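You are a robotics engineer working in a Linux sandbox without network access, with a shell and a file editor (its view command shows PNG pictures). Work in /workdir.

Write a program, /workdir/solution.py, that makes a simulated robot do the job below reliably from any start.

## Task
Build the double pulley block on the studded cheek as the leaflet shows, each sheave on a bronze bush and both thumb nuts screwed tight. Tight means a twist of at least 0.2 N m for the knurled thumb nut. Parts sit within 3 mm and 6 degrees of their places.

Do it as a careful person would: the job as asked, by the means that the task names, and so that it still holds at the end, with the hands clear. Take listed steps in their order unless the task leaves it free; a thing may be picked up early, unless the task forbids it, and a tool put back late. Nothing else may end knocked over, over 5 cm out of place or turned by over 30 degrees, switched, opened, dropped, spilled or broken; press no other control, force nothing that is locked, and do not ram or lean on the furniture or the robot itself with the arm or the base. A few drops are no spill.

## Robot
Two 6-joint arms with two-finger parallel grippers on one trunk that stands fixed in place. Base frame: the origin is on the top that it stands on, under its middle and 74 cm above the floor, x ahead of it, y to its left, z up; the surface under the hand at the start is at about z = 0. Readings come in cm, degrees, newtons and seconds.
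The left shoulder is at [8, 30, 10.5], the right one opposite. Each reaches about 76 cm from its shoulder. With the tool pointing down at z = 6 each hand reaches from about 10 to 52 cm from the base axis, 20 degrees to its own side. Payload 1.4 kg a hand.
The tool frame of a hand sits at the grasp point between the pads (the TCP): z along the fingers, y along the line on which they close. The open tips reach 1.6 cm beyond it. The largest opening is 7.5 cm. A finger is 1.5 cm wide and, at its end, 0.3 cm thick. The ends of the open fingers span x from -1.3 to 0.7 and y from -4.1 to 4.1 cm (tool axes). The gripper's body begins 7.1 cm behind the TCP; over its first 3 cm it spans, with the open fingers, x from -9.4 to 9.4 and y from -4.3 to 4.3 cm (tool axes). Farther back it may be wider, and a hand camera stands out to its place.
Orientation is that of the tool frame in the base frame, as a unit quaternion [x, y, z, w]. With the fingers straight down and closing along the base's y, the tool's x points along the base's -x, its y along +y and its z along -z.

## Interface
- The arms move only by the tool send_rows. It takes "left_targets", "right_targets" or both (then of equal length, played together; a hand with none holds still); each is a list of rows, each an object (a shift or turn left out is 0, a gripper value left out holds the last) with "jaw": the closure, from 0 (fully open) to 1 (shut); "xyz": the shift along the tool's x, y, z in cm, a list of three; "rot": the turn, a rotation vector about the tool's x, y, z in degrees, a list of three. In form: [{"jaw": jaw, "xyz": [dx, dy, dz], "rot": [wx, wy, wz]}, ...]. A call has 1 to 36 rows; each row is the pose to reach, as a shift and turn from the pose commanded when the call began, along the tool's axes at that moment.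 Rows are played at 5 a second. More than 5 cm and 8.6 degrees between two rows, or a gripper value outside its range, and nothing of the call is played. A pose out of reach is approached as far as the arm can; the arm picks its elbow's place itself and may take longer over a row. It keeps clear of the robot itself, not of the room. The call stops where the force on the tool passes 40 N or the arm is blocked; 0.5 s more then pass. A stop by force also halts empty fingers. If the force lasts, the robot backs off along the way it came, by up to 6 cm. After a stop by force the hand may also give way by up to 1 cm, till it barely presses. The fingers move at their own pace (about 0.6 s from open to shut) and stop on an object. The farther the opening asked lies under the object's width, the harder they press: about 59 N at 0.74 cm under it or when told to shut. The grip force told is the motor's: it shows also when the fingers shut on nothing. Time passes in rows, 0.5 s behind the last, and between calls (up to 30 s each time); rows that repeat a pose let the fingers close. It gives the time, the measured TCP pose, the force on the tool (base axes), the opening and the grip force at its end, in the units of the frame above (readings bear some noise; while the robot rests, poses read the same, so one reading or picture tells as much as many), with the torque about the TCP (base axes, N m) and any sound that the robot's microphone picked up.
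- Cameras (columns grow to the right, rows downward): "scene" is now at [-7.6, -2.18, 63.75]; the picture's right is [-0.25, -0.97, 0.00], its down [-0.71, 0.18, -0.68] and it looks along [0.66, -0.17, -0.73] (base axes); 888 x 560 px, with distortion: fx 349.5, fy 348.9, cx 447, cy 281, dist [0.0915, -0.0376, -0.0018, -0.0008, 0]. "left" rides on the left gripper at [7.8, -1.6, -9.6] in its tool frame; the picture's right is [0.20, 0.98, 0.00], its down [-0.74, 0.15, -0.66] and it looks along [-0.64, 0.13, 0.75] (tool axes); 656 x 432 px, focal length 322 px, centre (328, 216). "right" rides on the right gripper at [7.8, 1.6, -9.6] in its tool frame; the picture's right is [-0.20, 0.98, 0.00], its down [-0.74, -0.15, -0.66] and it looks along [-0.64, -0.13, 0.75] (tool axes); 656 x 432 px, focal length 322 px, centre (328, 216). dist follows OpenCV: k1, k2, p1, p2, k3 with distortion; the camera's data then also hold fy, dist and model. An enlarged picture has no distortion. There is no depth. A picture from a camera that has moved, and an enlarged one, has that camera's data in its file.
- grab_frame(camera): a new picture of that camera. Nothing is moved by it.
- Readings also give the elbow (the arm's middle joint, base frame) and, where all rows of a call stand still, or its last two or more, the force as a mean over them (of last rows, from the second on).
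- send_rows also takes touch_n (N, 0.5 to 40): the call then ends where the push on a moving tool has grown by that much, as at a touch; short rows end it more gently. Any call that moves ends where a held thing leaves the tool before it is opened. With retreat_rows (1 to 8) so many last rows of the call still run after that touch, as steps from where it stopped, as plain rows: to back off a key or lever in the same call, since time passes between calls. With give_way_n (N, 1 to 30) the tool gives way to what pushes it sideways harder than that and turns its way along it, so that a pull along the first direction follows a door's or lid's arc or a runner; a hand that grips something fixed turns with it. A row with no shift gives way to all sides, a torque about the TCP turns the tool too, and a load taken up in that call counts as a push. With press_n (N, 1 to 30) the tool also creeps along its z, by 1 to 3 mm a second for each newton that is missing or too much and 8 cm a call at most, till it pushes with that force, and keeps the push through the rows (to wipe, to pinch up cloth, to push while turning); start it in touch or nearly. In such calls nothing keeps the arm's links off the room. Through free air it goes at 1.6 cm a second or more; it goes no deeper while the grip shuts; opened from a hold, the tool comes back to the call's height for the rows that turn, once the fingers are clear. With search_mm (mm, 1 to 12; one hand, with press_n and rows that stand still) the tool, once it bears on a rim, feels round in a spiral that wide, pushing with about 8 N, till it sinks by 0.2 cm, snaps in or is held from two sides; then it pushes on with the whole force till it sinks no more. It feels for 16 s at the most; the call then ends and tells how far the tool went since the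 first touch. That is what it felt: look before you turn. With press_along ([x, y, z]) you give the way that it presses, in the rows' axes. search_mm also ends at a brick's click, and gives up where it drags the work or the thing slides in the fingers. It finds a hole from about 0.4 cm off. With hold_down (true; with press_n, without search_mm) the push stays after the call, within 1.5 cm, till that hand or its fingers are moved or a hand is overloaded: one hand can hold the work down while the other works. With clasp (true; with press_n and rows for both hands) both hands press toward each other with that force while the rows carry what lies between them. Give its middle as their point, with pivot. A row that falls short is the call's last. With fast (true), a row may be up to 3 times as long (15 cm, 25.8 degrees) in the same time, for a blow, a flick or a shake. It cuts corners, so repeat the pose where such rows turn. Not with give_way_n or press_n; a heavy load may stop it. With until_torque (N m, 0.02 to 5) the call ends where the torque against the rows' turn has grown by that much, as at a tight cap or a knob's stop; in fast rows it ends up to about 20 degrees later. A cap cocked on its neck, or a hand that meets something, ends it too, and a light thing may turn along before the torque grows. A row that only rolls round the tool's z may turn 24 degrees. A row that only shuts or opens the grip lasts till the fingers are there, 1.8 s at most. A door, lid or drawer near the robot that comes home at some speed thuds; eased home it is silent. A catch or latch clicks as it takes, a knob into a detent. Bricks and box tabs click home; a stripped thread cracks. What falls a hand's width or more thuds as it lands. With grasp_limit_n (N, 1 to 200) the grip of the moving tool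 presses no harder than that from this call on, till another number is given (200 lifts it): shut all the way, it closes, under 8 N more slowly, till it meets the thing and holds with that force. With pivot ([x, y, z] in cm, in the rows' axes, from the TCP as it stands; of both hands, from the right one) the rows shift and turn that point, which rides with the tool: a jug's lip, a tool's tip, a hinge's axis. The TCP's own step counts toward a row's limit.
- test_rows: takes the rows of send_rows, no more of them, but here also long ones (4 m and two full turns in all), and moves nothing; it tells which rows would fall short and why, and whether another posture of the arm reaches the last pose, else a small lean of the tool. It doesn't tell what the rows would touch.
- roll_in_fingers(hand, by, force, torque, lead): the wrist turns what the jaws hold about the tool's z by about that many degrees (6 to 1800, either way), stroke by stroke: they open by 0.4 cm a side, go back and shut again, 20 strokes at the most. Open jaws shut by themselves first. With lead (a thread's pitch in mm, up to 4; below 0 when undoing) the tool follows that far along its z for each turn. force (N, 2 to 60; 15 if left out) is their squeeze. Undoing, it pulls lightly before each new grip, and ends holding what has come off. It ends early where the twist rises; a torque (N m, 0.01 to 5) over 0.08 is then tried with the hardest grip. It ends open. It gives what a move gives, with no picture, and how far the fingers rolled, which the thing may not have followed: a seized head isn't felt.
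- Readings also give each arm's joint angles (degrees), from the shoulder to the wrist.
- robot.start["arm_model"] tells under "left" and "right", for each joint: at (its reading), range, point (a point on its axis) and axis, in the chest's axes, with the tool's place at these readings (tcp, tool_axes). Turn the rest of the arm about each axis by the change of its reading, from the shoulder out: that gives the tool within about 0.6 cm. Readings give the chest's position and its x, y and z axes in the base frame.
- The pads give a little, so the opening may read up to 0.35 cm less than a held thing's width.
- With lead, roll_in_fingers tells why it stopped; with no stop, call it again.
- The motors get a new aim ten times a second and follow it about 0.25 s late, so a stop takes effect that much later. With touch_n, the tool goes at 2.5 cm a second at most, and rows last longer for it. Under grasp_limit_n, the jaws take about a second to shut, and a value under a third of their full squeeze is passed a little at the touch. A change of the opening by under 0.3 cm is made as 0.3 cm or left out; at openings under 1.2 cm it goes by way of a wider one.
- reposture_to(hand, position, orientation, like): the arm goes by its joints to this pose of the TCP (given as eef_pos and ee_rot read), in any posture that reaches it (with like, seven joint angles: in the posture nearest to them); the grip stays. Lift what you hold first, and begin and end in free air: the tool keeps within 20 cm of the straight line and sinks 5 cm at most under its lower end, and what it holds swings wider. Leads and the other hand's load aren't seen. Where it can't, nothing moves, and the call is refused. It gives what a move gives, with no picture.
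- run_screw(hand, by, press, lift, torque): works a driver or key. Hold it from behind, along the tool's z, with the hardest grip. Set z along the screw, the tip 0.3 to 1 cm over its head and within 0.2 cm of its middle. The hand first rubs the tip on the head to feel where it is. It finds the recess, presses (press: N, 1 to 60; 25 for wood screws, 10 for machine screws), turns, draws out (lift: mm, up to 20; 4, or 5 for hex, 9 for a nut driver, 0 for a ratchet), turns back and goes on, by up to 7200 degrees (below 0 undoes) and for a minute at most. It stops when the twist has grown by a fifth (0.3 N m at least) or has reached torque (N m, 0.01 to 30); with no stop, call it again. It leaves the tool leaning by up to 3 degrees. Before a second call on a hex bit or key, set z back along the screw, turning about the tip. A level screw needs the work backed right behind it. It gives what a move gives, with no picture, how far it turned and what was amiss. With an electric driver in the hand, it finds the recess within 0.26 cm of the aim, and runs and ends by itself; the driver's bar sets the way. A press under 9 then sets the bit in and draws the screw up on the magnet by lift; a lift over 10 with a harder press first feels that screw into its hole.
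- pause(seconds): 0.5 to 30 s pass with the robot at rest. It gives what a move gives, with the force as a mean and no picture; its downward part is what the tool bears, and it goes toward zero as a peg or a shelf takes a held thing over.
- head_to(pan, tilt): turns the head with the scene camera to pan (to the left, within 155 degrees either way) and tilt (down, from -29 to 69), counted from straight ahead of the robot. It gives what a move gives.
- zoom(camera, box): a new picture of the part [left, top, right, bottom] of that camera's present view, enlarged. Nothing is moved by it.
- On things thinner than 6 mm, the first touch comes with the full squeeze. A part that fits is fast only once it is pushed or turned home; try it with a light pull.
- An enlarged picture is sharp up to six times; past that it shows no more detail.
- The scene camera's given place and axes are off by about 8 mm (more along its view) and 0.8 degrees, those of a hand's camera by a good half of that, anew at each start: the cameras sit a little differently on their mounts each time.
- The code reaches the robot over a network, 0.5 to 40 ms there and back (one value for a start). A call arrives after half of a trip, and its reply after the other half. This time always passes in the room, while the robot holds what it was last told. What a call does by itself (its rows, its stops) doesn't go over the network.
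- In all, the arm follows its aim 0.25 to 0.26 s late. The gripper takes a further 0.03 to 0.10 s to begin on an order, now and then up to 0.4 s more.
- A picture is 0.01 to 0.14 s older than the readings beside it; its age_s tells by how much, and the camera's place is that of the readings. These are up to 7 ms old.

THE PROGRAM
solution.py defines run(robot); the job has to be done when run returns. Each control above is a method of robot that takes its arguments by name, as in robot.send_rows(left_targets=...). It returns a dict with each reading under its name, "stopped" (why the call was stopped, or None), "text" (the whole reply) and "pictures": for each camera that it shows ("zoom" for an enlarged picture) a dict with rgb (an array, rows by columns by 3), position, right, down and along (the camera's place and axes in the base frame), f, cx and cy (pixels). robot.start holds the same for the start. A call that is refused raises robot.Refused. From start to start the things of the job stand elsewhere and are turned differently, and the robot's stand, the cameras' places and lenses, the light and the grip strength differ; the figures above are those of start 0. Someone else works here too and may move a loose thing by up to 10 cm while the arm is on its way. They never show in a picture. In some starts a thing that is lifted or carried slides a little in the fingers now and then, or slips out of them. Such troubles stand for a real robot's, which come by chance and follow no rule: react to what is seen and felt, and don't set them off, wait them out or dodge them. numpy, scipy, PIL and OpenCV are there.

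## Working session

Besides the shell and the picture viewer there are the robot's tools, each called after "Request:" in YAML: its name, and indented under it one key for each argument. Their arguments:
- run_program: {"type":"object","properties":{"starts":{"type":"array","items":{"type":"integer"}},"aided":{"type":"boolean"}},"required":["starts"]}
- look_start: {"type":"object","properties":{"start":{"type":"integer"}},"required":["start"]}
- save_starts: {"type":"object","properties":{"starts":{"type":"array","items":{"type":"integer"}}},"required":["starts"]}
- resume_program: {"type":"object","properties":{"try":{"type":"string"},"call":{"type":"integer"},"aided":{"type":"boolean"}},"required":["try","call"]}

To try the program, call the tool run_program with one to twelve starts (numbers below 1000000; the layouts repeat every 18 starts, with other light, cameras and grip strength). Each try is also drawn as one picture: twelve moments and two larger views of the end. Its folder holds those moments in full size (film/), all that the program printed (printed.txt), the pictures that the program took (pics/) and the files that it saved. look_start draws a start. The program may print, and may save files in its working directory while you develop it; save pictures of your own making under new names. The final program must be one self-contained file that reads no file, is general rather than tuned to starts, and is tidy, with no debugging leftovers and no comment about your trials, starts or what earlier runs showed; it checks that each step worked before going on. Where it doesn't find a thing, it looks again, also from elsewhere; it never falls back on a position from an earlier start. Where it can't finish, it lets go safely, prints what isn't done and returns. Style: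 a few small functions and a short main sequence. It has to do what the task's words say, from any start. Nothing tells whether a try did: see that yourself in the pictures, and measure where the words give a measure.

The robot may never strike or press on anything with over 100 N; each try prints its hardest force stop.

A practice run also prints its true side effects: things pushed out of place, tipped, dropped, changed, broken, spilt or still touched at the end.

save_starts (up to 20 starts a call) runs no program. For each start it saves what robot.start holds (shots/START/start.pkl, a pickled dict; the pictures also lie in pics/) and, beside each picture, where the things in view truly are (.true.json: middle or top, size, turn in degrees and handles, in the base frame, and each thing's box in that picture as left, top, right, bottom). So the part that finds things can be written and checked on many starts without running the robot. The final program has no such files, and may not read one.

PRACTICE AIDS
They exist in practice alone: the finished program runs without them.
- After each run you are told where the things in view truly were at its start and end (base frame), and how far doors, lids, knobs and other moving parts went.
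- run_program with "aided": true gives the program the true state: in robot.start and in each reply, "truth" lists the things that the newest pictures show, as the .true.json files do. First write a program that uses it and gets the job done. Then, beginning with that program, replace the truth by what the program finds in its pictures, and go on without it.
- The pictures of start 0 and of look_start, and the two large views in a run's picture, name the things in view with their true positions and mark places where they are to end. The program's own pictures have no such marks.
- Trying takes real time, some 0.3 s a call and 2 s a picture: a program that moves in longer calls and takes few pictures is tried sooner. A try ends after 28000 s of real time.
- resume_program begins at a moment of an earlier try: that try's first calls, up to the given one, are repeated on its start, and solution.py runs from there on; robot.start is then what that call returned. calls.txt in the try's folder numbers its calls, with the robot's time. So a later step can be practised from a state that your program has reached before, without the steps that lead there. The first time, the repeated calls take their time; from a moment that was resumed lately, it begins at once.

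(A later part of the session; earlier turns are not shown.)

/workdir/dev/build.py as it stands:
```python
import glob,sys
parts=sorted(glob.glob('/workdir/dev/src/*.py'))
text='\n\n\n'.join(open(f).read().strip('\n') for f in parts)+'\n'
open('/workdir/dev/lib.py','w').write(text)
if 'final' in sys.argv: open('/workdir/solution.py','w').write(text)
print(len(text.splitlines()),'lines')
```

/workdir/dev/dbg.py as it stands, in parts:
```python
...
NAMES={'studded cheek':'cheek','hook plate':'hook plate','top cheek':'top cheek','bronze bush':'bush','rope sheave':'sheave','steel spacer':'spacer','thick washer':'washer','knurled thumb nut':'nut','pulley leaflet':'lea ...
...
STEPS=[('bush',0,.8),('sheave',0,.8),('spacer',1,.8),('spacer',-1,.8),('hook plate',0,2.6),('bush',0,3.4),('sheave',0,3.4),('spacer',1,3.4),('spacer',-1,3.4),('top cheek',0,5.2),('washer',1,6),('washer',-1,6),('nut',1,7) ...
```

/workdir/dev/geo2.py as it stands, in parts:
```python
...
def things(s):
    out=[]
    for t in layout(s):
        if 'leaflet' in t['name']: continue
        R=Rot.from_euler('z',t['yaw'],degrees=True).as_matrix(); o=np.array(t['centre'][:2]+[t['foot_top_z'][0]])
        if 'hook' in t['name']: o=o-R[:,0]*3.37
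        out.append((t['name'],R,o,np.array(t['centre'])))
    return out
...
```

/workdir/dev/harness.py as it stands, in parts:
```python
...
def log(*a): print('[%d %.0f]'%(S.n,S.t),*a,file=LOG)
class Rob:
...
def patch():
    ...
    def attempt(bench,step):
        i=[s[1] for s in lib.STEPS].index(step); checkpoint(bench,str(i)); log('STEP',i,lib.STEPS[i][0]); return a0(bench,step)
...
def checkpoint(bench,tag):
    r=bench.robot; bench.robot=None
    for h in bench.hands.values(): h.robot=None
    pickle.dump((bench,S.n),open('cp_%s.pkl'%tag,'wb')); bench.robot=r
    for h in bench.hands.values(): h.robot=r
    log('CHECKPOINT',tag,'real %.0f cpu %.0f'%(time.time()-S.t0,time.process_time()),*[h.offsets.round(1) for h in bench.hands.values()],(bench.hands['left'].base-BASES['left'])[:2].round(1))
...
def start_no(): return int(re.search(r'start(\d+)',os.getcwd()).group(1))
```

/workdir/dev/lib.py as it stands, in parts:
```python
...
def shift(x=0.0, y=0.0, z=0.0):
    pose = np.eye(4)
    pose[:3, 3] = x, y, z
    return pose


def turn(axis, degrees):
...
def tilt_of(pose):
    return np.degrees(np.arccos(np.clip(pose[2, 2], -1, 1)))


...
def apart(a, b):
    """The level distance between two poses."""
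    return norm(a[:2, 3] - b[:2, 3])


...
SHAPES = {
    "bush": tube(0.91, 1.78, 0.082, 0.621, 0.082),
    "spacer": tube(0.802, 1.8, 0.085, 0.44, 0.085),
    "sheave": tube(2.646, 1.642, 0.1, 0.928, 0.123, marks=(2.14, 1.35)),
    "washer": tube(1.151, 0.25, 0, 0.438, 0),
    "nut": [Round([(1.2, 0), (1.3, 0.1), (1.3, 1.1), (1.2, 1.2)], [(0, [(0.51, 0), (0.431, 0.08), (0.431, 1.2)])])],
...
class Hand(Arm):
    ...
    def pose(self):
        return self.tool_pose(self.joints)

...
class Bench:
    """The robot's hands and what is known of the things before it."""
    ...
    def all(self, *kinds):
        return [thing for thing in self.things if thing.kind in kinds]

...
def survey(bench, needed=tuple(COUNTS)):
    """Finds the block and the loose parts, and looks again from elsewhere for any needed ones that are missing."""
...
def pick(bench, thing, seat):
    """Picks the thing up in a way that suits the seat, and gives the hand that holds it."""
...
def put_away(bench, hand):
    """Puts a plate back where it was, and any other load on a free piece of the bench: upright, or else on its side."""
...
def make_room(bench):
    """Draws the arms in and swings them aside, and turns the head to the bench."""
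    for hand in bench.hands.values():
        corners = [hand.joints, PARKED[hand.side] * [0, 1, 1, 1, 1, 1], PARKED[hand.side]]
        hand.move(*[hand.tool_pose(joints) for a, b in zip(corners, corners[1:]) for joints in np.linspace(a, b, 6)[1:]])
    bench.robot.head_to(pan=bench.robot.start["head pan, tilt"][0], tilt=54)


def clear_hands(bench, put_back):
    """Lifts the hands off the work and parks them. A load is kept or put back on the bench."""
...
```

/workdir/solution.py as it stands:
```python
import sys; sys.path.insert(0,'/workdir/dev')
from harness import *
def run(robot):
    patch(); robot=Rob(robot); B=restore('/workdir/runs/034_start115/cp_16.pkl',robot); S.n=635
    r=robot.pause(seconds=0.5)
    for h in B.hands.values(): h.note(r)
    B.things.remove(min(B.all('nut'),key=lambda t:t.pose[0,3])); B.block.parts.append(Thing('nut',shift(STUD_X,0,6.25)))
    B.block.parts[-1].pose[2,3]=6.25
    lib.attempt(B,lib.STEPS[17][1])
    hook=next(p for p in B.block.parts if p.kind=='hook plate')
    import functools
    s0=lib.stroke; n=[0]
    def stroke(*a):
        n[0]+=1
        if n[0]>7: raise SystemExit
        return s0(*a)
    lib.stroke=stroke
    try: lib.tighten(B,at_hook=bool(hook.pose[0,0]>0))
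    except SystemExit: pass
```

```bash
cd /workdir && cat dev/src/70_job.py; cat dev/harness.py
```

```text
# ---------------------------------------------------------------- handling the parts

def choose_grasp(bench, thing, seat):
    """The hand and the grasp that serve both for picking the thing up and for putting it on its seat."""
    solids = bench.solids(thing)
    options = pick_options(bench.hands.values(), thing.resting_on(thing.level), solids)
    luck = np.random.default_rng(bench.setbacks).uniform(0, bench.setbacks, len(options))
    for index in np.argsort(luck + [cost for cost, _, _ in options])[:60]:
        _, hand, local = options[index]
        if thing.toppled or seat_option(hand, thing.kind, inv(local), seat, solids) is not None:
            return hand, local
    bench.doubt(thing)
    raise Trouble(f"there is no way to grip the {thing.kind}")


def pick(bench, thing, seat):
    """Picks the thing up in a way that suits the seat, and gives the hand that holds it."""
    for _ in range(4):
        hand, local = choose_grasp(bench, thing, seat)
        travel(bench, hand, hover_for(thing, thing.pose @ local), approach_opening(thing.kind))
        drift = sight(bench, hand, thing, 3 + 0.5 * bench.setbacks)
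        bench.correct(thing, drift)
        if thing.kind == "nut" and wrong_way_up(hand, thing):
            thing.pose = thing.pose @ shift(z=height_of("nut")) @ turn("x", 180)
        elif norm(drift) < 0.7:
            break
    hand.settle(hover_for(thing, thing.pose @ local), 0.15)
    sight(bench, hand, thing)
    grasp = thing.pose @ local
    hand.move(shift(z=0.3) @ grasp, pace=1.0)
    hand.settle(grasp, 0.08)
    if thing.kind == "washer" and thing.pose[2, 3] < 1.2 and not thing.toppled:
        hand.move(shift(z=-0.45) @ grasp, touching=True)
    held = inv(hand.pose) @ thing.pose
    hand.set_opening(0)
    hand.load, hand.held = thing, shift(y=-(held @ shift(z=height_of(thing.kind) / 2))[1, 3]) @ held
    hand.move(shift(z=1.4) @ grasp, pace=0.7)
    hand.settle(hover_for(thing, grasp), 0.3)
    return hand


def let_go(hand):
    """Opens the fingers a little and lifts them straight up, clear of the studs."""
    if hand.load:
        thing, hand.load = hand.load, None
        thing.pose = hand.pose @ hand.held
        hand.set_opening(gripped_width(thing.kind) + 0.8)
    hand.lift(STUD_TOP + 1.4)


def set_down(bench, hand, spot):
    """Puts the load down on the bench."""
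    down, bench.pending = spot @ inv(hand.held), None
    travel(bench, hand, shift(z=3) @ down)
    hand.settle(shift(z=0.5) @ down, 0.2)
    hand.move(shift(z=-0.5) @ down, pace=0.4, touching=True)
    if difference(down, hand.pose)[2] > 1:
        raise Trouble(f"the {hand.load.kind} did not get down to the bench")
    let_go(hand)


def put_away(bench, hand):
    """Puts a plate back where it was, and any other load on a free piece of the bench: upright, or else on its side."""
    thing = hand.load
    if thing.kind in PLATES:
        return set_down(bench, hand, thing.pose)
    set_down(bench, hand, free_spot(hand, thing.kind, hand.held, bench.solids(thing)))
    stands = tilt_of(thing.pose) < np.degrees(np.arctan2(gripped_width(thing.kind), height_of(thing.kind)))
    lying = on_its_side(thing.kind, yaw_of(thing.pose @ turn("y", -90)))
    thing.pose, thing.level = shift(*thing.middle[:2]) @ (np.eye(4) if stands else lying), 0.0


def move_cheek(bench):
    """Brings the cheek to a free place that both arms reach."""
    block = bench.block
    spot = work_spot(block, bench.solids(block))
    if spot is not block.pose:
        hand = bench.holder or pick(bench, block, spot)
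        check_hold(hand)
        set_down(bench, hand, spot @ turn("z", seat_option(hand, "cheek", hand.held, spot, bench.solids(block)) or 0))
        sight(bench, hand, block, 1.0)


def thread_on(bench, hand, seat):
    """Lowers the load over the tip of its stud, axle or bush, and on to its seat."""
    kind, block = hand.load.kind, bench.block
    entry = {"bush": AXLE_TOP, "sheave": seat[2, 3] + height_of("bush")}.get(kind, STUD_TOP) - seat[2, 3]

    def aim(height):
        return block.pose @ shift(z=height) @ seat @ inv(hand.held)

    hand.settle(viewing_pose(hand.side, kind, aim(STUD_TOP + 0.5 - seat[2, 3])), 0.2)
    for _ in range(4):
        hand.settle(viewing_pose(hand.side, kind, aim(entry + 0.4)), 0.15)
        check_hold(hand)
        sight(bench, hand, block, 0.5)
        hand.move(aim(entry + 0.5), pace=1.0)
        for _ in range(5):
            hand.settle(aim(entry + 0.35), 0.06)
            glance(bench, hand)
            if norm(difference(hand.pose, aim(entry + 0.35))[:2]) < 0.1:
                break
        low = aim(entry - 0.9)
        for radius in (0, 0.15, 0.25):
            hand.move(*[shift(x, y) @ low for x, y, _ in circle(radius, 0)[::2] if radius], low, pace=0.4, touching=True)
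            if difference(aim(entry), hand.pose)[2] < -0.5:
                rest = aim(resting_height(hand.held))
                for _ in range(3):
                    if difference(rest, hand.pose)[2] > 0.15 and kind != "nut":
                        hand.aim = hand.reading
                        hand.move(rest, pace=0.8)
                return
        hand.settle(aim(entry + 0.7), 0.2)
    raise Trouble(f"the {kind} does not go on")


def put_on(bench, hand, seat):
    """Carries the load to the block and leaves it on its seat."""
    thing, block = hand.load, bench.block
    check_hold(hand)
    yaw = seat_option(hand, thing.kind, hand.held, block.pose @ seat, bench.solids(thing))
    if yaw is None:
        raise Trouble(f"there is no way to put the {thing.kind} on")
    seat = seat @ turn("z", yaw)
    over = block.pose @ shift(z=STUD_TOP + 0.5 - seat[2, 3]) @ seat @ inv(hand.held)
    travel(bench, hand, viewing_pose(hand.side, thing.kind, over))
    sight(bench, hand, block, 2.5)
    bench.pending = Thing(thing.kind, seat)
    thread_on(bench, hand, seat)
    let_go(hand)
    bench.things.remove(thing)


def confirm(bench, hand):
    """Counts the pending part as part of the block, if the hand's camera sees it on its seat."""
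    part = bench.pending
    bench.block.parts.append(part)
    try:
        height = check_seat(bench, hand, part)
    except Trouble:
        bench.block.parts.remove(part)
        raise
    bench.pending = None
    if part.kind == "nut":
        part.pose[2, 3] = height


def add_part(bench, kind, seat):
    """Fetches a part and puts it on its seat, unless an earlier attempt has left it there."""
    block, hand = bench.block, bench.holder
    if bench.pending and not hand:
        looker = list(bench.hands.values())[bench.setbacks % 2]
        try:
            visit(bench, looker, block, bench.setbacks)
            return confirm(bench, looker)
        except Trouble:
            if sum(thing.kind == kind for thing in bench.things + block.parts) < COUNTS[kind]:
                raise
    if not bench.all(kind):
        raise Trouble(f"no {kind} is to be seen")
    thing = hand.load if hand else min(bench.all(kind), key=lambda thing: apart(thing.pose, block.pose))
    hand = hand or pick(bench, thing, block.pose @ seat)
    for _ in range(4):
        if thing.toppled:
            put_away(bench, hand)
            hand = pick(bench, thing, block.pose @ seat)
    put_on(bench, hand, seat)
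    confirm(bench, hand)


# ---------------------------------------------------------------- screwing the nuts tight

def steady(bench, hand, fork):
    """Sets the fingers astride a nut, in a pose given in the block's frame, so that the block cannot turn."""
    block = bench.block
    travel(bench, hand, shift(z=3) @ block.pose @ fork, NUT_OPENING)
    sight(bench, hand, block, 1.5)
    hand.settle(shift(z=2.5) @ block.pose @ fork, 0.15)
    hand.move(block.pose @ fork, pace=1.0)
    hand.settle(block.pose @ fork, 0.15)
    hand.set_opening(FORK_OPENING)


def stroke(hand, nut, home, rolls):
    """Grips the nut, turns it through the rolls while keeping it near home, and lets go.

    Gives the angle, and whether the twist ended the stroke.
    """
    back = shift(*np.clip(home - nut[:2, 3], -0.4, 0.4))
    grips = [nut_grip(hand, back @ nut, roll) for roll in np.linspace(rolls[0], rolls[-1], (rolls[0] - rolls[-1]) // 7)]
    first = nut_grip(hand, nut, rolls[0])
    hand.settle(shift(z=difference(first, hand.pose)[2]) @ first, 0.3)
    hand.settle(first, 0.15)
    hand.set_opening(0)
    if abs(hand.opening - gripped_width("nut")) > 0.6:
        raise Trouble("the nut is not in the fingers")
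    before = hand.joints[5]
    stopped = hand.move(*grips[1:], touching=True, until_torque=TWIST)["stopped"]
    angle, twisted = abs(hand.joints[5] - before), "torque" in (stopped or "") and hand.opening > 2
    hand.set_opening(NUT_OPENING)
    hand.move(*grips[int(angle / 7.5) // 2 * 2::-2], fast=True)
    return angle, twisted


def tighten(bench, at_hook):
    """Screws a nut down and tight with one hand while the other steadies the block."""
    block = bench.block
    hook = next(part for part in block.parts if part.kind == "hook plate")
    nut, other = sorted(block.parts[-2:], key=lambda nut: nut.pose[0, 3] * hook.pose[0, 0], reverse=at_hook)
    seat = block.pose @ shift(nut.pose[0, 3], 0, NUT_SEAT)
    hand, rolls, helper, fork = screwing_plan(bench.hands.values(), seat, block.pose @ other.pose, bench.solids())
    steady(bench, helper, inv(block.pose) @ fork)
    drive(bench, hand, shift(z=2.5) @ nut_grip(hand, block.pose @ nut.pose, rolls[0]), NUT_OPENING)
    sight(bench, hand, block, 1.5)
    home, turned, stops = (block.pose @ nut.pose)[:2, 3], 0, 0
    while stops < 2:
        if turned > 3600:
            raise Trouble("the nut does not come tight")
        angle, stopped = stroke(hand, block.pose @ nut.pose, home, rolls)
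        sight(bench, hand, block, 1.5)
        nut.pose[2, 3] = max(nut.pose[2, 3] - PITCH * angle / 360, NUT_SEAT)
        turned, stops = turned + max(angle, 30), (stops + 1) * stopped
    hand.lift(STUD_TOP + 1.4)
    nut.pose[2, 3] = check_seat(bench, hand, nut)
    if nut.pose[2, 3] > NUT_SEAT + 0.2:
        raise Trouble("the nut has stuck above its seat")
    nut.pose[2, 3] = NUT_SEAT
    clear_hands(bench, put_back=False)


# ---------------------------------------------------------------- the job

STACK = [("bush", 0, 0.8), ("sheave", 0, 0.8), ("spacer", 1, 0.8), ("spacer", -1, 0.8), ("hook plate", 0, 2.6),
         ("bush", 0, 3.4), ("sheave", 0, 3.4), ("spacer", 1, 3.4), ("spacer", -1, 3.4), ("top cheek", 0, 5.2),
         ("washer", 1, 6.0), ("washer", -1, 6.0), ("nut", 1, 7.0), ("nut", -1, 7.0)]
STEPS = [("finding the cheek", functools.partial(survey, needed=["cheek"])), ("placing the cheek", move_cheek),
         ("measuring the cheek", calibrate), ("finding the parts", survey)]
STEPS += [(f"putting on a {kind}", functools.partial(add_part, kind=kind, seat=shift(stud * STUD_X, 0, height)))
          for kind, stud, height in STACK]
STEPS += [("tightening a nut", functools.partial(tighten, at_hook=at_hook)) for at_hook in (False, True)]


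def make_room(bench):
    """Draws the arms in and swings them aside, and turns the head to the bench."""
    for hand in bench.hands.values():
        corners = [hand.joints, PARKED[hand.side] * [0, 1, 1, 1, 1, 1], PARKED[hand.side]]
        hand.move(*[hand.tool_pose(joints) for a, b in zip(corners, corners[1:]) for joints in np.linspace(a, b, 6)[1:]])
    bench.robot.head_to(pan=bench.robot.start["head pan, tilt"][0], tilt=54)


def clear_hands(bench, put_back):
    """Lifts the hands off the work and parks them. A load is kept or put back on the bench."""
    for hand in sorted(bench.hands.values(), key=lambda hand: hand.pose[2, 2]):
        if not hand.load and hand.opening < NUT_OPENING - 0.3:
            hand.set_opening(hand.opening + 1.2)
        hand.lift(STUD_TOP + 1.4)
        if hand.load and put_back:
            put_away(bench, hand)
        park(bench, hand)


def attempt(bench, step):
    """Tries the step until it works; after each setback it looks over the bench anew."""
    for bench.setbacks in range(6):
        try:
            if bench.setbacks:
                clear_hands(bench, put_back=bench.setbacks % 2 == 0)
                survey(bench)
            step(bench)
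            return True
        except Exception as trouble:
            print("Setback:", trouble)
    return False


def run(robot):
    bench = Bench(robot)
    make_room(bench)
    left = list(itertools.dropwhile(lambda step: attempt(bench, step[1]), STEPS))
    with contextlib.suppress(Trouble, robot.Refused):
        clear_hands(bench, put_back=True)
    print("Not done: " + ", ".join(name for name, _ in left) if left else "The block is built and both nuts are tight.")
"""dev harness: logs to log.txt, saves overlays, checkpoints"""
import os; os.environ['OMP_NUM_THREADS']='1'; os.environ['OPENBLAS_NUM_THREADS']='1'
import sys; sys.path.insert(0,'/workdir/dev')
import lib, dbg, re, traceback, inspect
from dbg import *
cv2.setNumThreads(1)
class S: n=0; t=0.; t0=time.time(); truth={}; k=0; last=None; q=0; r=None
RUN='runs' in os.getcwd()
LOG=open('log.txt','w',buffering=1) if RUN else sys.stdout
def log(*a): print('[%d %.0f]'%(S.n,S.t),*a,file=LOG)
class Rob:
    def __init__(s,r): s.r=r; s.start=r.start; s.Refused=r.Refused
    def __getattr__(s,name):
        f=getattr(s.r,name)
        def call(**k):
            r=f(**k); S.n+=1; S.t=r.get('time',S.t); S.last=r
            if name=='send_rows': S.r=r
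            if r.get('stopped'): log('STOPPED',name,r['stopped'][:150])
            for l in r['text'].split('\n'):
                if re.search('sound|heard|click|thud|crack',l): log('SOUND',l[:150])
                if re.search('short|reach|blocked',l) and name=='send_rows': log('SHORT',l[:330])
            return r
        return call
def caller(n=2): return sys._getframe(n).f_code.co_name
def truth_near(kind,P):
    tr=[t for t in (S.last or {}).get('truth',[]) if NAMES.get(t['name'])==kind]
    return min((true_pose(t) for t in tr),key=lambda T:apart(T,P),default=None)
def rel(hand,thing):
    if not hand.load or thing.kind!='cheek' or hand.load is thing: return ''
    L=hand.pose@hand.held; tb=truth_near('cheek',thing.pose); 
    tr=[true_pose(t) for t in (S.last or {}).get('truth',[]) if NAMES.get(t['name'])==hand.load.kind]
    if tb is None or not tr: return ''
    tl=max(tr,key=lambda T:T[2,3])
    if (tb[:3,0]@thing.pose[:3,0])<0: tb=tb@turn('z',180)
    B=shift(*thing.pose[:3,3])@turn('z',yaw_of(thing.pose))
    e=(inv(tb)@tl)[:3,3]-(inv(B)@L)[:3,3]
    e=hand.pose[:3,:3].T@B[:3,:3]@e
    dy=((yaw_of(inv(tb)@tl)-yaw_of(inv(B)@L))+90)%180-90
    return 'REL %s %s %.2f %.2f %.2f%s'%(hand.side[0],hand.load.kind.replace(' ','_'),*e,' yaw %.1f'%dy if hand.load.kind in PLATES else '')
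def patch():
    fit0=lib.fit
    def fit(view,shape,pose,spread,blockers=(),*a,**k):
        F,q=fit0(view,shape,pose,spread,blockers,*a,**k); best=getattr(view,'best',-1)
        if q>best and RUN and len(blockers):
            view.best=q; S.q=q
            try:
                im=overlay(view,moved(shape,F),blockers,crop=False,text='%d q%.2f'%(S.n,q)); cv2.imwrite('d%04d.jpg'%S.n,im,[1,80])
            except Exception as e: pass
        return F,q
    lib.fit=fit
    sight0=lib.sight
    def sight(bench,hand,thing,*a,**k):
        P=thing.pose; S.q=0
        try: return sight0(bench,hand,thing,*a,**k)
        finally:
            tr=truth_near(thing.kind,thing.pose)
            log(' see',hand.side[0],thing.kind,'q%.2f'%S.q,difference(P,thing.pose),'z%.2f tilt%.1f'%(thing.pose[2,3],tilt_of(thing.pose)),'' if tr is None else 'true%s'%(tr[:2,3]-thing.pose[:2,3]),rel(hand,thing))
    lib.sight=sight
    gl0=lib.glance
    def glance(bench,hand):
        P=bench.block.pose; S.q=0; gl0(bench,hand); L=inv(bench.block.pose)@hand.pose@hand.held
        log(' glance q%.2f'%S.q,difference(P,bench.block.pose)[:2],'off',L[:3,3],rel(hand,bench.block))
    lib.glance=glance
    hold0=lib.check_hold
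    def check_hold(hand,*a,**k):
        P=hand.held; S.q=0
        try: return hold0(hand,*a,**k)
        finally: log(' hold',hand.load.kind,'q%.2f'%S.q,difference(P,hand.held),'op',hand.opening)
    lib.check_hold=check_hold
    seat0=lib.check_seat
    def check_seat(bench,hand,part):
        h=-1
        try: h=seat0(bench,hand,part); return h
        finally: log(' seat',part.kind,'q%.2f'%S.q,'dz %.2f'%(h-part.pose[2,3]))
    lib.check_seat=check_seat
    f0=lib.Hand.move
    def move(self,*poses,**k):
        try: return f0(self,*poses,**k)
        finally:
            r=S.r; log('   mv',self.side[0],len(poses),self.pose[:3,3],'miss',difference(poses[-1],self.pose),'F',r[self.side+'_ft_force'],'Mz',r[self.side+'_moment'][2],'op',self.opening,caller(2) if caller(2) not in('set_opening',) else caller(3))
    lib.Hand.move=move
    g0=lib.choose_grasp
    def choose_grasp(bench,thing,seat):
        h,G=g0(bench,thing,seat); log(' grasp',thing.kind,h.side,thing.pose[:3,3],'tilt%.0f lean%.0f'%(tilt_of(thing.pose),180-tilt_of(G))); return h,G
    lib.choose_grasp=choose_grasp
    p0=lib.screwing_plan
    def screwing_plan(*a):
        h,rolls,hl,F=p0(*a); log(' plan',h.side,rolls[0],rolls[-1],'lean%.0f'%(180-tilt_of(F)),hl.joints_for(F).round()); return h,rolls,hl,F
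    lib.screwing_plan=screwing_plan
    st0=lib.stroke
    def stroke(*a):
        o=st0(*a); log(' stroke %.0f'%o[0],o[1:], 'z%.2f'%a[1][2,3],'from home',a[1][:2,3]-a[2]); return o
    lib.stroke=stroke
    so0=lib.sort_out
    def sort_out(bench,finds,th,wanted):
        T=so0(bench,finds,th,wanted)
        def merit(t): return max([f[0] for f in finds if f[1]==t.kind and apart(f[2],t.pose)<2],default=0)
        txt=(' '.join('%s(%.0f,%.0f,%.1f%s)%.0f'%(t.kind[:2],*t.pose[:3,3],' T%.0f'%tilt_of(t.pose) if tilt_of(t.pose)>8 else '',100*merit(t)) for t in T[1:]))
        if txt!=getattr(S,'sort',''): log(' SORT',txt)
        S.sort=txt; return T
    lib.sort_out=sort_out
    a0=lib.attempt
    def attempt(bench,step):
        i=[s[1] for s in lib.STEPS].index(step); checkpoint(bench,str(i)); log('STEP',i,lib.STEPS[i][0]); return a0(bench,step)
    lib.attempt=attempt
    def pr(*a):
        if a[0]=='Setback:':
            tb=traceback.extract_tb(a[1].__traceback__); log('SETBACK',*([] if isinstance(a[1],Trouble) else ['Error',type(a[1]),tb[-1]]),a[1],'<',' '.join(f.name for f in tb if 'lib' in f.filename))
        else: log('PRINT',*a)
        print('[%d]'%S.n,*a)
    lib.print=pr
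def checkpoint(bench,tag):
    r=bench.robot; bench.robot=None
    for h in bench.hands.values(): h.robot=None
    pickle.dump((bench,S.n),open('cp_%s.pkl'%tag,'wb')); bench.robot=r
    for h in bench.hands.values(): h.robot=r
    log('CHECKPOINT',tag,'real %.0f cpu %.0f'%(time.time()-S.t0,time.process_time()),*[h.offsets.round(1) for h in bench.hands.values()],(bench.hands['left'].base-BASES['left'])[:2].round(1))
def restore(f,robot):
    bench,S.n=pickle.load(open(f,'rb')); bench.robot=robot
    for h in bench.hands.values(): h.robot=robot
    return bench
def go_on(B,first,last=99):
    try:
        for name,step in lib.STEPS[first:last]:
            if not lib.attempt(B,step): break
        checkpoint(B,'end'); lib.clear_hands(B,True)
    except Exception: log(traceback.format_exc()); print('failed',traceback.format_exc()[-300:])
def full(robot):
    patch()
    try: lib.run(Rob(robot))
    except Exception: log(traceback.format_exc()); print('failed',traceback.format_exc()[-300:])
def start_no(): return int(re.search(r'start(\d+)',os.getcwd()).group(1))
```

```bash
cd /workdir && cat > dev/sol_f.py <<'EOF'
import sys; sys.path.insert(0,'/workdir/dev')
from harness import *
def truth(robot,kind):
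    r=robot.grab_frame(camera='scene')
    log('TRUTH',[(t['name'],t.get('middle'),t.get('turn'),t.get('tilt')) for t in r.get('truth',[]) if NAMES.get(t['name'])==kind])
def run(robot):
    patch(); robot=Rob(robot)
    w0=lib.wrong_way_up
    def w(hand,nut):
        o=w0(hand,nut); log(' WRONG',o,'tilt',tilt_of(nut.pose)); return o
    try:
        B=lib.Bench(robot); lib.make_room(B)
        for n,s in lib.STEPS[:4]: lib.attempt(B,s)
        checkpoint(B,'4')
        blk=B.block
        if start_no()%2:
            nut=min(B.all('nut'),key=lambda t:apart(t.pose,blk.pose))
            lib.wrong_way_up=lambda h,n: False
            nut.pose=nut.pose@shift(z=1.2)@turn('x',180)
            for _ in range(4):
                if nut.toppled:
                    h=lib.pick(B,nut,blk.pose); lib.put_away(B,h); log('PUT',nut.pose[:3,3],tilt_of(nut.pose))
            lib.clear_hands(B,True); truth(robot,'nut'); checkpoint(B,'flipped')
            lib.wrong_way_up=w
            for o in B.all('nut'):
                if o is not nut: B.things.remove(o)
            lib.attempt(B,lib.STEPS[16][1])
        else:
            lib.wrong_way_up=w
            for kind,i in (('bush',4),('spacer',6)):
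                t=min(B.all(kind),key=lambda t:apart(t.pose,blk.pose))
                t.pose=t.pose@shift(z=1.8)@turn('x',180)
                h=lib.pick(B,t,blk.pose); lib.put_away(B,h); log('PUT',t.pose[:3,3],tilt_of(t.pose))
                lib.clear_hands(B,True); truth(robot,kind); checkpoint(B,'side_'+kind)
                where=t.pose.copy(); t.lost=True; B.setbacks=1; lib.survey(B)
                t=min(B.all(kind),key=lambda t:apart(t.pose,where))
                others=[o for o in B.all(kind) if o is not t]
                for o in others: o.kind='x'+kind; lib.SHAPES[o.kind]=lib.SHAPES[kind]
                lib.attempt(B,lib.STEPS[i][1])
                for o in others: o.kind=kind
        checkpoint(B,'end'); lib.clear_hands(B,True)
    except Exception: log(traceback.format_exc()); print('failed',traceback.format_exc()[-300:])
EOF
cp dev/sol_f.py solution.py; export PYTHONPATH=dev:$PYTHONPATH OMP_NUM_THREADS=1; python3 dev/build.py; cat dev/t25.py; cat dev/dbg.py | head -60
```

```text
1573 lines
# offline planning over layouts
from dbg import *
import lib
class FH(Arm):
    def __init__(s,side,off):
        super().__init__(side); s.offsets=np.array([0,0,0,off,0,0.]); s.load=None; s.opening=7.5; s.joints=PARKED[side].copy()
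    pose=property(lambda s:s.tool_pose(s.joints))
    balls=Hand.balls
    def move(s,*t,opening=None,**k):
        s.joints=s.joints_for(t[-1]); s.opening=opening or s.opening; return {'stopped':None}
    def settle(s,t,*a): s.move(t)
off=float(sys.argv[1])
for s in map(int,sys.argv[2:] or range(18)):
    B=Bench.__new__(Bench); B.things=fake_things(s); B.hands={k:FH(k,off) for k in BASES}; B.setbacks=0; out=[]; t0=time.time()
    blk=B.block; spot=work_spot(blk,B.solids(blk)); out.append('(%.0f,%.0f,%.0f)'%(*spot[:2,3],yaw_of(spot)))
    def carry(th,seat):
        h,local=choose_grasp(B,th,seat); travel(B,h,hover_for(th,th.pose@local),approach_opening(th.kind)); q=h.joints_for(th.pose@local)
        h.load,h.held,h.opening=th,inv(local),gripped_width(th.kind)
        yaw=seat_option(h,th.kind,h.held,seat,B.solids(th)); low=seat@turn('z',yaw)@inv(h.held)
        over=shift(z=3)@low if th.kind=='cheek' else viewing_pose(h.side,th.kind,shift(z=8.205-seat[2,3])@low)
        try: travel(B,h,over)
        finally: h.load=None
        h.move(shift(z=max(9.1-apply(low,[0,0,1.6])[2],0))@low); h.joints=np.clip(h.joints,*h.stops())
        lean=180-tilt_of(local); out.append('%s%s'%(th.kind[:2],h.side[0].upper())+('/%.0f'%lean if lean>1 else '')+('(e%.0f)'%q[2] if q[2]<33 else '')); return yaw
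    try:
        if spot is not blk.pose: carry(blk,spot); blk.pose=spot
        for h in B.hands.values():
            for n in range(5):
                try: visit(B,h,blk,n)
                except Trouble as e: out.append('V%s%d!'%(h.side[0],n))
    except Trouble as e: out.append('CHEEK! %s'%e)
    for k,x,z in STEPS:
        th=min(B.all(k),key=lambda t:apart(t.pose,blk.pose)); seat=shift(x*STUD_X,0,z); yaw=0
        try: yaw=carry(th,blk.pose@seat)
        except Trouble as e: out.append('%s! %s'%(k.upper(),e)); [setattr(h,'joints',PARKED[h.side].copy()) for h in B.hands.values()]
        B.things.remove(th); blk.parts.append(Thing(k,seat@turn('z',yaw)))
    for i in (0,1):
        nut,other=sorted(blk.parts[-2:],key=lambda n:n.pose[0,3]*blk.parts[4].pose[0,0],reverse=bool(i))
        try:
            h,rolls,hl,F=screwing_plan(B.hands.values(),blk.pose@shift(nut.pose[0,3],0,NUT_SEAT),blk.pose@other.pose,B.solids())
            out.append('T%s%d/%.0f'%(h.side[0],rolls[0]-rolls[-1],180-tilt_of(F)))
            travel(B,hl,shift(z=3)@F,NUT_OPENING); hl.move(F,opening=FORK_OPENING); drive(B,h,shift(z=2.5)@nut_grip(h,blk.pose@nut.pose,rolls[0]),NUT_OPENING)
            park(B,h); hl.move(shift(z=3)@F); park(B,hl)
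        except Trouble as e: out.append('TIGHT! %s'%e)
        nut.pose[2,3]=NUT_SEAT
    print(s,*out,'%.0fs'%(time.time()-t0),flush=True)
import sys; sys.path.insert(0,'/workdir/dev')
import os, numpy as np, cv2, pickle, json, time
from lib import *
from mont import mont
np.set_printoptions(precision=2, suppress=True, linewidth=170)
NAMES={'studded cheek':'cheek','hook plate':'hook plate','top cheek':'top cheek','bronze bush':'bush','rope sheave':'sheave','steel spacer':'spacer','thick washer':'washer','knurled thumb nut':'nut','pulley leaflet':'leaflet'}
def true_pose(t):
    T=shift(t['centre'][0],t['centre'][1],t['foot_top_z'][0])@turn('z',t['yaw'])
    if 'hook' in t['name']: T=T@shift(-3.37)
    return T
def true_things(s):
    from lay import layout
    return [(NAMES[t['name']],true_pose(t),t) for t in layout(s%18)]
def overlay(view,solids,blockers=(),k=1,crop=True,text=None,im=None,col=(0,255,0)):
    if im is None: im=cv2.resize(view.rgb[:,:,::-1],None,fx=k,fy=k,interpolation=cv2.INTER_CUBIC)
    P,_=outline(solids,view.eye,blockers); P=P[view.shows(P)]
    uv=(view.pixels(P)+.5)*k-.5
    for u in uv: cv2.circle(im,tuple(np.rint(u*16).astype(int).tolist()),13,col,-1,cv2.LINE_AA,4)
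    if crop and len(uv):
        lo=np.maximum(uv.min(0)-25,0).astype(int); hi=(uv.max(0)+25).astype(int); im=im[lo[1]:hi[1],lo[0]:hi[0]].copy()
    if text: cv2.putText(im,text,(3,14),cv2.FONT_HERSHEY_SIMPLEX,.45,(0,0,0),3); cv2.putText(im,text,(3,14),cv2.FONT_HERSHEY_SIMPLEX,.45,(255,255,255),1)
    return im
def load(f):
    d=json.load(open(f[:-3]+'json')); d['rgb']=cv2.imread(f)[:,:,::-1].copy(); return d
def tile(ims,cols,w=300,h=None,out='/tmp/m.png'):
    h=h or w; o=[]
    for i in ims:
        k=min(w/i.shape[1],h/i.shape[0]); c=np.zeros((h,w,3),np.uint8); j=cv2.resize(i,None,fx=k,fy=k,interpolation=cv2.INTER_AREA if k<1 else cv2.INTER_CUBIC)[:h,:w]; c[:j.shape[0],:j.shape[1]]=j; o.append(c)
    mont(o,cols,out)
def fake_things(s,noise=0.):
    TH=true_things(s); rng=np.random.default_rng(s); out=[]
    if s%18==8 and sum(k=='washer' for k,_,_ in TH)==1:
        W=[t for k,t,_ in TH if k=='washer'][0]; L=[t for k,t,_ in TH if k=='leaflet'][0]
        TH.append(('washer',shift(*(L[:3,0]*-4.6))@shift(0,0,-1.4)@W,{'tilt':44,'centre':[0,0,1.6]}))
    L=[t for k,t,_ in TH if k=='leaflet'][0]; W=sorted([t for k,t,_ in TH if k=='washer'],key=lambda t:-t[2,3])
    d=W[1][:3,3]-W[0][:3,3]; u=L[:3,0]*np.sign(d@L[:3,0]); S=shift(*(W[0][:3,3]+3*u)[:2])@turn('z',np.degrees(np.arctan2(u[1],u[0])))
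    for k,T,t in TH:
        if k=='leaflet': T=T@shift(0,-9.65)
        if k=='washer' and t['tilt']>20: T=shift(T[0,3],T[1,3],1.6)@turn('z',yaw_of(S)+float(os.environ.get('WY',0)))@turn('y',-44)@shift(z=-.125)
        elif k=='washer': T[2,3]=2.2 if T[2,3]>2 else .8
        elif k in PLATES[1:]: T[2,3]=1.8
        else: T[2,3]=0
        out.append(Thing(k,T))
        if k=='hook plate': out.append(Thing('rack',shift(z=-1.8)@T))
    out.append(Thing('stand',S))
    e=rng.normal(0,noise,2)
    for t in out: t.pose=shift(*e)@t.pose
    return out+[Thing('pole',np.eye(4))]
STEPS=[('bush',0,.8),('sheave',0,.8),('spacer',1,.8),('spacer',-1,.8),('hook plate',0,2.6),('bush',0,3.4),('sheave',0,3.4),('spacer',1,3.4),('spacer',-1,3.4),('top cheek',0,5.2),('washer',1,6),('washer',-1,6),('nut',1,7),('nut',-1,7)]
```

Request:
run_program:
  starts: [123,120]
  aided: true

```text
start 123: the program ran to its end; ended at 218 s after 151 calls; force stops 0; side effects: none; picture: runs/036_start123/film.png
truly, at the start (base frame, cm): studded cheek middle [30.5, -10.1, 3.9], turned -87.0 degrees; hook plate middle [31.5, -37.9, 2.2], turned -90.0 degrees; top cheek middle [40.7, -35.3, 2.2], turned -90.0 degrees; bronze bush middle [19.7, -8.8, 0.9], turned -69.0 degrees; rope sheave middle [40.4, 4.8, 0.8], turned 114.0 degrees; steel spacer middle [38.8, -4.4, 0.9], turned 103.0 degrees; steel spacer middle [32.2, 10.2, 0.9], turned -52.0 degrees; bronze bush middle [19.4, -14.8, 0.9], turned -2.0 degrees; rope sheave middle [48.9, 15.0, 0.8], turned -53.0 degrees; steel spacer middle [23.1, 10.0, 0.9], turned 12.0 degrees; steel spacer middle [36.3, 13.8, 0.9], turned 156.0 degrees; thick washer middle [46.5, -7.0, 2.3], turned -90.0 degrees; thick washer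 middle [46.5, -13.0, 2.3], turned -90.0 degrees; knurled thumb nut middle [33.8, 0.6, 0.6], turned -178.0 degrees; knurled thumb nut middle [47.8, -30.3, 0.6], turned 115.0 degrees; pulley leaflet middle [65.5, -10.1, 13.3], turned -89.0 degrees
truly, at the end (base frame, cm): studded cheek middle [15.6, 2.8, 3.9], turned -73.0 degrees; hook plate middle [31.5, -37.9, 2.2], turned -90.0 degrees; bronze bush middle [19.7, -8.8, 0.9], turned -69.0 degrees; steel spacer middle [32.2, 10.2, 0.9], turned -52.0 degrees; bronze bush middle [19.4, -14.8, 0.9], turned -2.0 degrees; rope sheave middle [48.9, 15.0, 0.8], turned -53.0 degrees; steel spacer middle [23.1, 10.0, 0.9], turned 12.0 degrees; steel spacer middle [36.3, 13.8, 0.9], turned 156.0 degrees; knurled thumb nut middle [26.1, 17.7, 1.2], turned -29.0 degrees
failed ^^
  File "/workdir/dev/harness.py", line 54, in sight
    try: return sight0(bench,hand,thing,*a,**k)
                ~~~~~~^^^^^^^^^^^^^^^^^^^^^^^^^
  File "/workdir/dev/lib.py", line 994, in sight
    raise Trouble(f"the {thing.kind} is not where it was")
lib.Trouble: the nut is not where it was

start 120: the program ran to its end; ended at 750 s after 707 calls; force stops 0; side effects: none; picture: runs/036_start120/film.png
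truly, at the start (base frame, cm): studded cheek middle [27.3, 5.2, 3.9], turned -105.0 degrees; hook plate middle [26.5, -32.9, 2.2], turned -90.0 degrees; top cheek middle [35.7, -30.3, 2.2], turned -90.0 degrees; bronze bush middle [15.4, 1.0, 0.9], turned 27.0 degrees; rope sheave middle [15.0, 23.5, 0.8], turned -111.0 degrees; steel spacer middle [28.9, -13.8, 0.9], turned -135.0 degrees; steel spacer middle [38.6, 10.5, 0.9], turned -12.0 degrees; bronze bush middle [45.1, 12.0, 0.9], turned 137.0 degrees; rope sheave middle [31.1, 31.8, 0.8], turned 172.0 degrees; steel spacer middle [26.1, -8.1, 0.9], turned 87.0 degrees; steel spacer middle [45.9, -12.8, 0.9], turned -34.0 degrees; thick washer middle [41.5, -2.0, 2.3], turned -90.0 degrees; thick washer middle [41.5, -8.0, 2.3], turned -90.0 degrees; knurled thumb nut middle [18.4, -12.5, 0.6], turned 111.0 degrees; knurled thumb nut middle [13.7, -11.2, 0.6], turned -177.0 degrees; pulley leaflet middle [60.2, -9.8, 13.3], turned -90.0 degrees
truly, at the end (base frame, cm): studded cheek middle [25.8, 1.6, 3.9], turned -48.0 degrees; hook plate middle [26.5, -32.9, 2.2], turned -90.0 degrees; top cheek middle [35.7, -30.3, 2.2], turned -90.0 degrees; bronze bush middle [25.8, 1.6, 1.7], turned -37.0 degrees; rope sheave middle [15.0, 23.5, 0.8], turned -111.0 degrees; steel spacer middle [28.9, -13.8, 0.9], turned -135.0 degrees; steel spacer middle [38.6, 10.5, 0.9], turned -12.0 degrees; bronze bush middle [45.1, 12.0, 0.9], turned 137.0 degrees; rope sheave middle [31.1, 31.8, 0.8], turned 172.0 degrees; steel spacer middle [50.8, -37.7, 0.7], turned -12.0 degrees; steel spacer middle [22.6, 5.1, 1.7], turned -12.0 degrees; thick washer middle [41.5, -2.0, 2.3], turned -90.0 degrees; thick washer middle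 [41.5, -8.0, 2.3], turned -90.0 degrees; knurled thumb nut middle [18.4, -12.5, 0.6], turned 111.0 degrees; knurled thumb nut middle [13.7, -11.2, 0.6], turned -177.0 degrees
```

```bash
cd /workdir && grep -v '   mv' runs/036_start123/log.txt | cut -c1-220 | tail -32 | head -24; echo; grep -v '   mv' runs/036_start120/log.txt | grep -v -E 'glance|hold|see [lr] cheek' | cut -c1-260 | tail -75
```

```text
[58 93]  see l cheek q0.77 [ 0.07 -0.19  0.05 -0.3  -0.09 -0.  ] z0.00 tilt0.3 true[-0.82  0.1 ] 
[60 97]  see l cheek q0.71 [-0.14  0.17  0.02  0.19 -0.05 -0.38] z0.03 tilt0.1 true[-0.69 -0.07] 
[64 114]  see r cheek q0.71 [ 1.22  0.12  0.08  0.11 -0.12 -1.5 ] z0.10 tilt0.1 true[-1.9  -0.19] 
[66 117]  see r cheek q0.77 [-0.02 -0.1  -0.03  0.05  0.11  0.84] z0.07 tilt0.1 true[-1.89 -0.09] 
[69 121]  see r cheek q0.75 [ 0.18 -0.   -0.02  0.07 -0.13 -0.25] z0.06 tilt0.2 true[-2.06 -0.09] 
[71 125]  see r cheek q0.73 [ 0.01  0.13 -0.09 -0.08 -0.02  0.13] z-0.03 tilt0.1 true[-2.07 -0.22] 
[73 130]  see r cheek q0.75 [ 0.02 -0.3  -0.01 -0.05  0.   -0.07] z-0.04 tilt0.1 true[-2.09  0.08] 
[73 130] CHECKPOINT 3 real 157 cpu 48 [-0.  -0.2  0.4 -1.6  1.1  1.3] [ 0.  -0.2 -0.1 -4.   0.5  2.9] [ 0.7 -0.1]
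[73 130] STEP 3 finding the parts
[100 130]  SORT le(57,-10,0.0)0 ch(17,3,-0.0)0 st(48,-10,0.0)0 ho(33,-34,1.8)0 ra(33,-34,0.0)0 to(42,-35,1.8)0 bu(21,-15,0.0)115 bu(21,-9,0.0)115 nu(49,-30,0.0)0 sh(42,5,0.0)0 sh(50,15,0.0)0 sp(24,10,0.0)0 nu(35,0,0.0)0 
[128 151]  SORT le(57,-10,0.0)0 ch(17,3,-0.0)0 st(48,-10,0.0)0 ho(33,-34,1.8)0 ra(33,-34,0.0)0 to(42,-35,1.8)0 sp(24,10,0.0)133 sp(33,10,0.0)117 bu(21,-15,0.0)115 bu(21,-9,0.0)115 sp(38,13,0.0)112 nu(49,-30,0.0)0 sh(42,5
[128 151] CHECKPOINT 4 real 236 cpu 68 [-0.  -0.2  0.4 -1.6  1.1  1.3] [ 0.  -0.2 -0.1 -4.   0.5  2.9] [ 0.7 -0.1]
[128 151]  grasp nut left [35.08  0.48  1.2 ] tilt180 lean130
[131 172]  see l nut q0.66 [ 0.55  0.18 -0.03 -0.98  0.23 -0.15] z1.17 tilt179.0 true[-1.83 -0.05] 
[133 173]  see l nut q0.62 [-0.07  0.03  0.03  0.24  0.15 -0.69] z1.19 tilt179.2 true[-1.76 -0.08] 
[144 198] PUT [27.69 18.27  1.3 ] 90.0
[144 198]  grasp nut right [27.69 18.27  1.3 ] tilt90 lean45
[148 216]  see r nut q0.59 [ 0.17  0.67 -0.03  0.44 -0.23 -0.49] z1.27 tilt90.5 true[-1.76 -1.25] 
[151 218]  see r nut q0.47 [0. 0. 0. 0. 0. 0.] z1.27 tilt90.5 true[-1.76 -1.25] 
[151 218] Traceback (most recent call last):
  File "solution.py", line 22, in run
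    h=lib.pick(B,nut,blk.pose); lib.put_away(B,h); log('PUT',nut.pose[:3,3],tilt_of(nut.pose))
  File "/workdir/dev/lib.py", line 1319, in pick
    sight(bench, hand, thing)

[3 10] CHECKPOINT 0 real 7 cpu 1 [0. 0. 0. 0. 0. 0.] [0. 0. 0. 0. 0. 0.] [0. 0.]
[3 10] STEP 0 finding the cheek
[32 10]  SORT le(52,-11,0.0)0 ch(28,4,0.0)112 ho(27,-30,1.8)96 ra(27,-30,0.0)0 to(36,-31,1.8)150 st(42,-6,0.0)126 sh(32,31,0.0)142 sh(16,23,0.0)139 bu(46,11,0.0)133 nu(14,-12,0.0)132 nu(19,-13,0.0)129 wa(42,-9,2.2)129 bu(16,0,0.0)126 wa(42,-3,2.2)124 sp(27,-9,
[32 10] CHECKPOINT 1 real 72 cpu 36 [0. 0. 0. 0. 0. 0.] [0. 0. 0. 0. 0. 0.] [0. 0.]
[32 10] STEP 1 placing the cheek
[32 10]  grasp cheek left [27.84  4.43  0.  ] tilt0 lean0
[34 51]  grasp cheek left [26.25  4.96  0.  ] tilt0 lean0
[51 71] CHECKPOINT 2 real 114 cpu 44 [ 0.   0.5  0.4  1.8 -0.3 -0.7] [0. 0. 0. 0. 0. 0.] [0. 0.]
[51 71] STEP 2 measuring the cheek
[74 120] CHECKPOINT 3 real 157 cpu 51 [-0.   0.1  0.8  1.7 -0.2 -3.3] [-0.  -0.1  0.6  2.7 -3.5 -5. ] [ 0.2 -0.3]
[74 120] STEP 3 finding the parts
[102 120]  SORT le(51,-10,0.0)0 ch(25,1,-0.0)0 st(41,-5,0.0)0 ho(26,-30,1.8)0 ra(26,-30,0.0)0 to(35,-31,1.8)0 sh(31,31,0.0)142 sh(15,23,0.0)137 nu(13,-11,0.0)130 wa(41,-8,2.2)130 nu(18,-13,0.0)124 bu(15,1,0.0)119 sp(46,-13,0.0)118 sp(26,-8,0.0)117 sp(28,-14,0.
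[102 120] CHECKPOINT 4 real 201 cpu 69 [-0.   0.1  0.8  1.7 -0.2 -3.3] [-0.  -0.1  0.6  2.7 -3.5 -5. ] [ 0.2 -0.3]
[102 120]  grasp bush left [14.97  0.7   1.8 ] tilt180 lean130
[107 158]  see l bush q0.77 [ 0.04 -0.02  0.17 -1.14  0.43  0.03] z1.97 tilt178.8 true[0.39 0.32] 
[109 159]  see l bush q0.82 [0.09 0.07 0.03 0.02 0.03 0.15] z1.99 tilt178.8 true[0.3  0.26] 
[122 185] PUT [29.92 12.89  0.91] 90.0
[125 193] TRUTH [('bronze bush', None, None, 90), ('bronze bush', None, None, 0)]
[125 193] CHECKPOINT side_bush real 256 cpu 77 [-0.   0.1  0.8  1.7 -0.2 -3.3] [-0.  -0.1  0.6  2.7 -3.5 -5. ] [ 0.2 -0.3]
[153 193]  SORT le(51,-10,0.0)0 ch(25,1,-0.0)0 st(41,-5,0.0)0 ho(26,-30,1.8)91 ra(26,-30,0.0)0 to(35,-31,1.8)152 sh(31,31,0.0)141 sh(15,23,0.0)138 nu(13,-11,0.0)130 wa(41,-8,2.2)130 bu(45,12,0.0)128 nu(18,-13,0.0)126 wa(41,-2,2.2)125 sp(26,-8,0.0)118 sp(28,-14
[153 193]  SORT le(51,-10,0.0)0 ch(25,1,-0.0)0 st(41,-5,0.0)0 ho(26,-30,1.8)91 ra(26,-30,0.0)0 to(35,-31,1.8)152 sh(31,31,0.0)141 sh(15,23,0.0)138 nu(13,-11,0.0)130 wa(41,-8,2.2)130 bu(45,12,0.0)128 nu(18,-13,0.0)126 wa(41,-2,2.2)125 sp(26,-8,0.0)118 sp(28,-14
[153 193] CHECKPOINT 4 real 303 cpu 99 [-0.   0.1  0.8  1.7 -0.2 -3.3] [-0.  -0.1  0.6  2.7 -3.5 -5. ] [ 0.2 -0.3]
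[153 193] STEP 4 putting on a bush
[153 193]  grasp bush left [29.95 11.13  0.92] tilt90 lean50
[156 226]  see l bush q0.76 [-1.02  0.3  -0.23 -0.2   0.21 -1.4 ] z0.69 tilt90.5 true[1.87 0.87] 
[156 226]  grasp bush left [28.93 11.43  0.69] tilt91 lean50
[158 229]  see l bush q0.75 [-0.    0.03 -0.01 -0.12  0.07 -0.08] z0.68 tilt90.7 true[1.87 0.84] 
[160 230]  see l bush q0.81 [ 0.04  0.06  0.03 -0.13 -0.52  0.06] z0.71 tilt90.5 true[1.84 0.78] 
[172 253]  grasp bush left [29.3 12.2  0. ] tilt0 lean0
[174 260]  see l bush q0.81 [ 0.9   0.29 -0.27  0.32 -0.19 -0.03] z-0.27 tilt0.4 true[0.6  0.01] 
[174 260]  grasp bush left [30.2  12.49 -0.27] tilt0 lean0
[176 263]  see l bush q0.80 [-0.04  0.04  0.07 -0.11  0.17 -0.01] z-0.20 tilt0.2 true[ 0.64 -0.03] 
[178 264]  see l bush q0.86 [-0.02 -0.    0.03 -0.02 -0.11 -0.02] z-0.17 tilt0.2 true[ 0.66 -0.02] 
[203 286]  seat bush q0.82 dz -0.04
[203 286]  grasp spacer right [25.59 -8.11  1.8 ] tilt180 lean130
[206 302]  see r spacer q0.73 [-0.39  0.1  -0.02 -0.2  -0.22  0.34] z1.78 tilt179.7 true[ 0.91 -0.09] 
[209 304]  see r spacer q0.80 [-0.06  0.04  0.02 -0.06  0.06 -0.15] z1.81 tilt179.7 true[ 0.96 -0.13] 
[223 330] PUT [ 48.73 -39.15   0.8 ] 90.0
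[228 339] TRUTH [('steel spacer', None, None, 0), ('steel spacer', None, None, 0), ('steel spacer', None, None, 90), ('steel spacer', None, None, 0)]
[228 339] CHECKPOINT side_spacer real 449 cpu 122 [-0.   0.3  0.6  1.8 -0.2 -3.3] [-0.  -0.1  0.6  2.7 -3.5 -5. ] [ 0.2 -0.3]
[256 339]  SORT le(50,-10,0.0)0 ch(25,2,0.1)0 st(41,-5,0.0)0 ho(26,-29,1.8)92 ra(26,-29,0.0)0 to(35,-30,1.8)150 sh(30,32,0.0)141 sh(14,24,0.0)138 nu(13,-11,0.0)132 wa(41,-8,2.2)130 bu(45,12,0.0)129 wa(41,-2,2.2)126 nu(18,-12,0.0)126 sp(28,-14,0.0)119 sp(45,-13
[288 368]  SORT le(50,-10,0.0)0 ch(25,2,0.1)0 st(41,-5,0.0)0 ho(26,-29,1.8)92 ra(26,-29,0.0)0 to(35,-30,1.8)150 sh(30,32,0.0)141 sh(14,24,0.0)138 nu(13,-11,0.0)132 wa(41,-8,2.2)130 bu(45,12,0.0)129 wa(41,-2,2.2)126 nu(18,-12,0.0)126 sp(28,-14,0.0)119 sp(45,-13
[319 397]  SORT le(50,-10,0.0)0 ch(25,2,0.1)0 st(41,-5,0.0)0 ho(26,-29,1.8)92 ra(26,-29,0.0)0 to(35,-30,1.8)150 sh(30,32,0.0)141 sh(14,24,0.0)138 nu(13,-11,0.0)132 wa(41,-8,2.2)130 bu(45,12,0.0)129 wa(41,-2,2.2)126 nu(18,-12,0.0)126 sp(45,-13,0.0)121 sp(28,-14
[322 397]  SORT le(50,-10,0.0)0 ch(25,2,0.1)0 st(41,-5,0.0)0 ho(26,-29,1.8)92 ra(26,-29,0.0)0 to(35,-30,1.8)150 sh(30,32,0.0)141 sh(14,24,0.0)138 nu(13,-11,0.0)132 wa(41,-8,2.2)130 bu(45,12,0.0)129 sp(28,-14,0.0)128 wa(41,-2,2.2)126 nu(18,-12,0.0)126 sp(38,10,
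[667 676] CHECKPOINT 6 real 1424 cpu 360 [-0.   0.3  0.6  1.8 -0.2 -3.3] [-0.  -0.1  0.6  2.7 -3.5 -5. ] [ 0.2 -0.3]
[667 676] STEP 6 putting on a spacer
[667 676]  grasp spacer right [ 45.21 -12.83   0.  ] tilt0 lean0
[671 706]  see r spacer q0.72 [-0.51 -0.31 -0.05 -0.67  0.07  0.08] z-0.05 tilt0.7 true[1.2  0.34] 
[674 708]  see r spacer q0.79 [ 0.01  0.17  0.08  0.33 -0.42  0.07] z0.03 tilt0.5 true[1.2  0.17] 
[704 737]  seat spacer q0.78 dz -0.07
[704 737] CHECKPOINT end real 1481 cpu 367 [-0.   0.3  0.6  1.8 -0.2 -3.3] [ 0.  -0.2  0.8  2.6 -3.4 -4.9] [ 0.2 -0.3]
```

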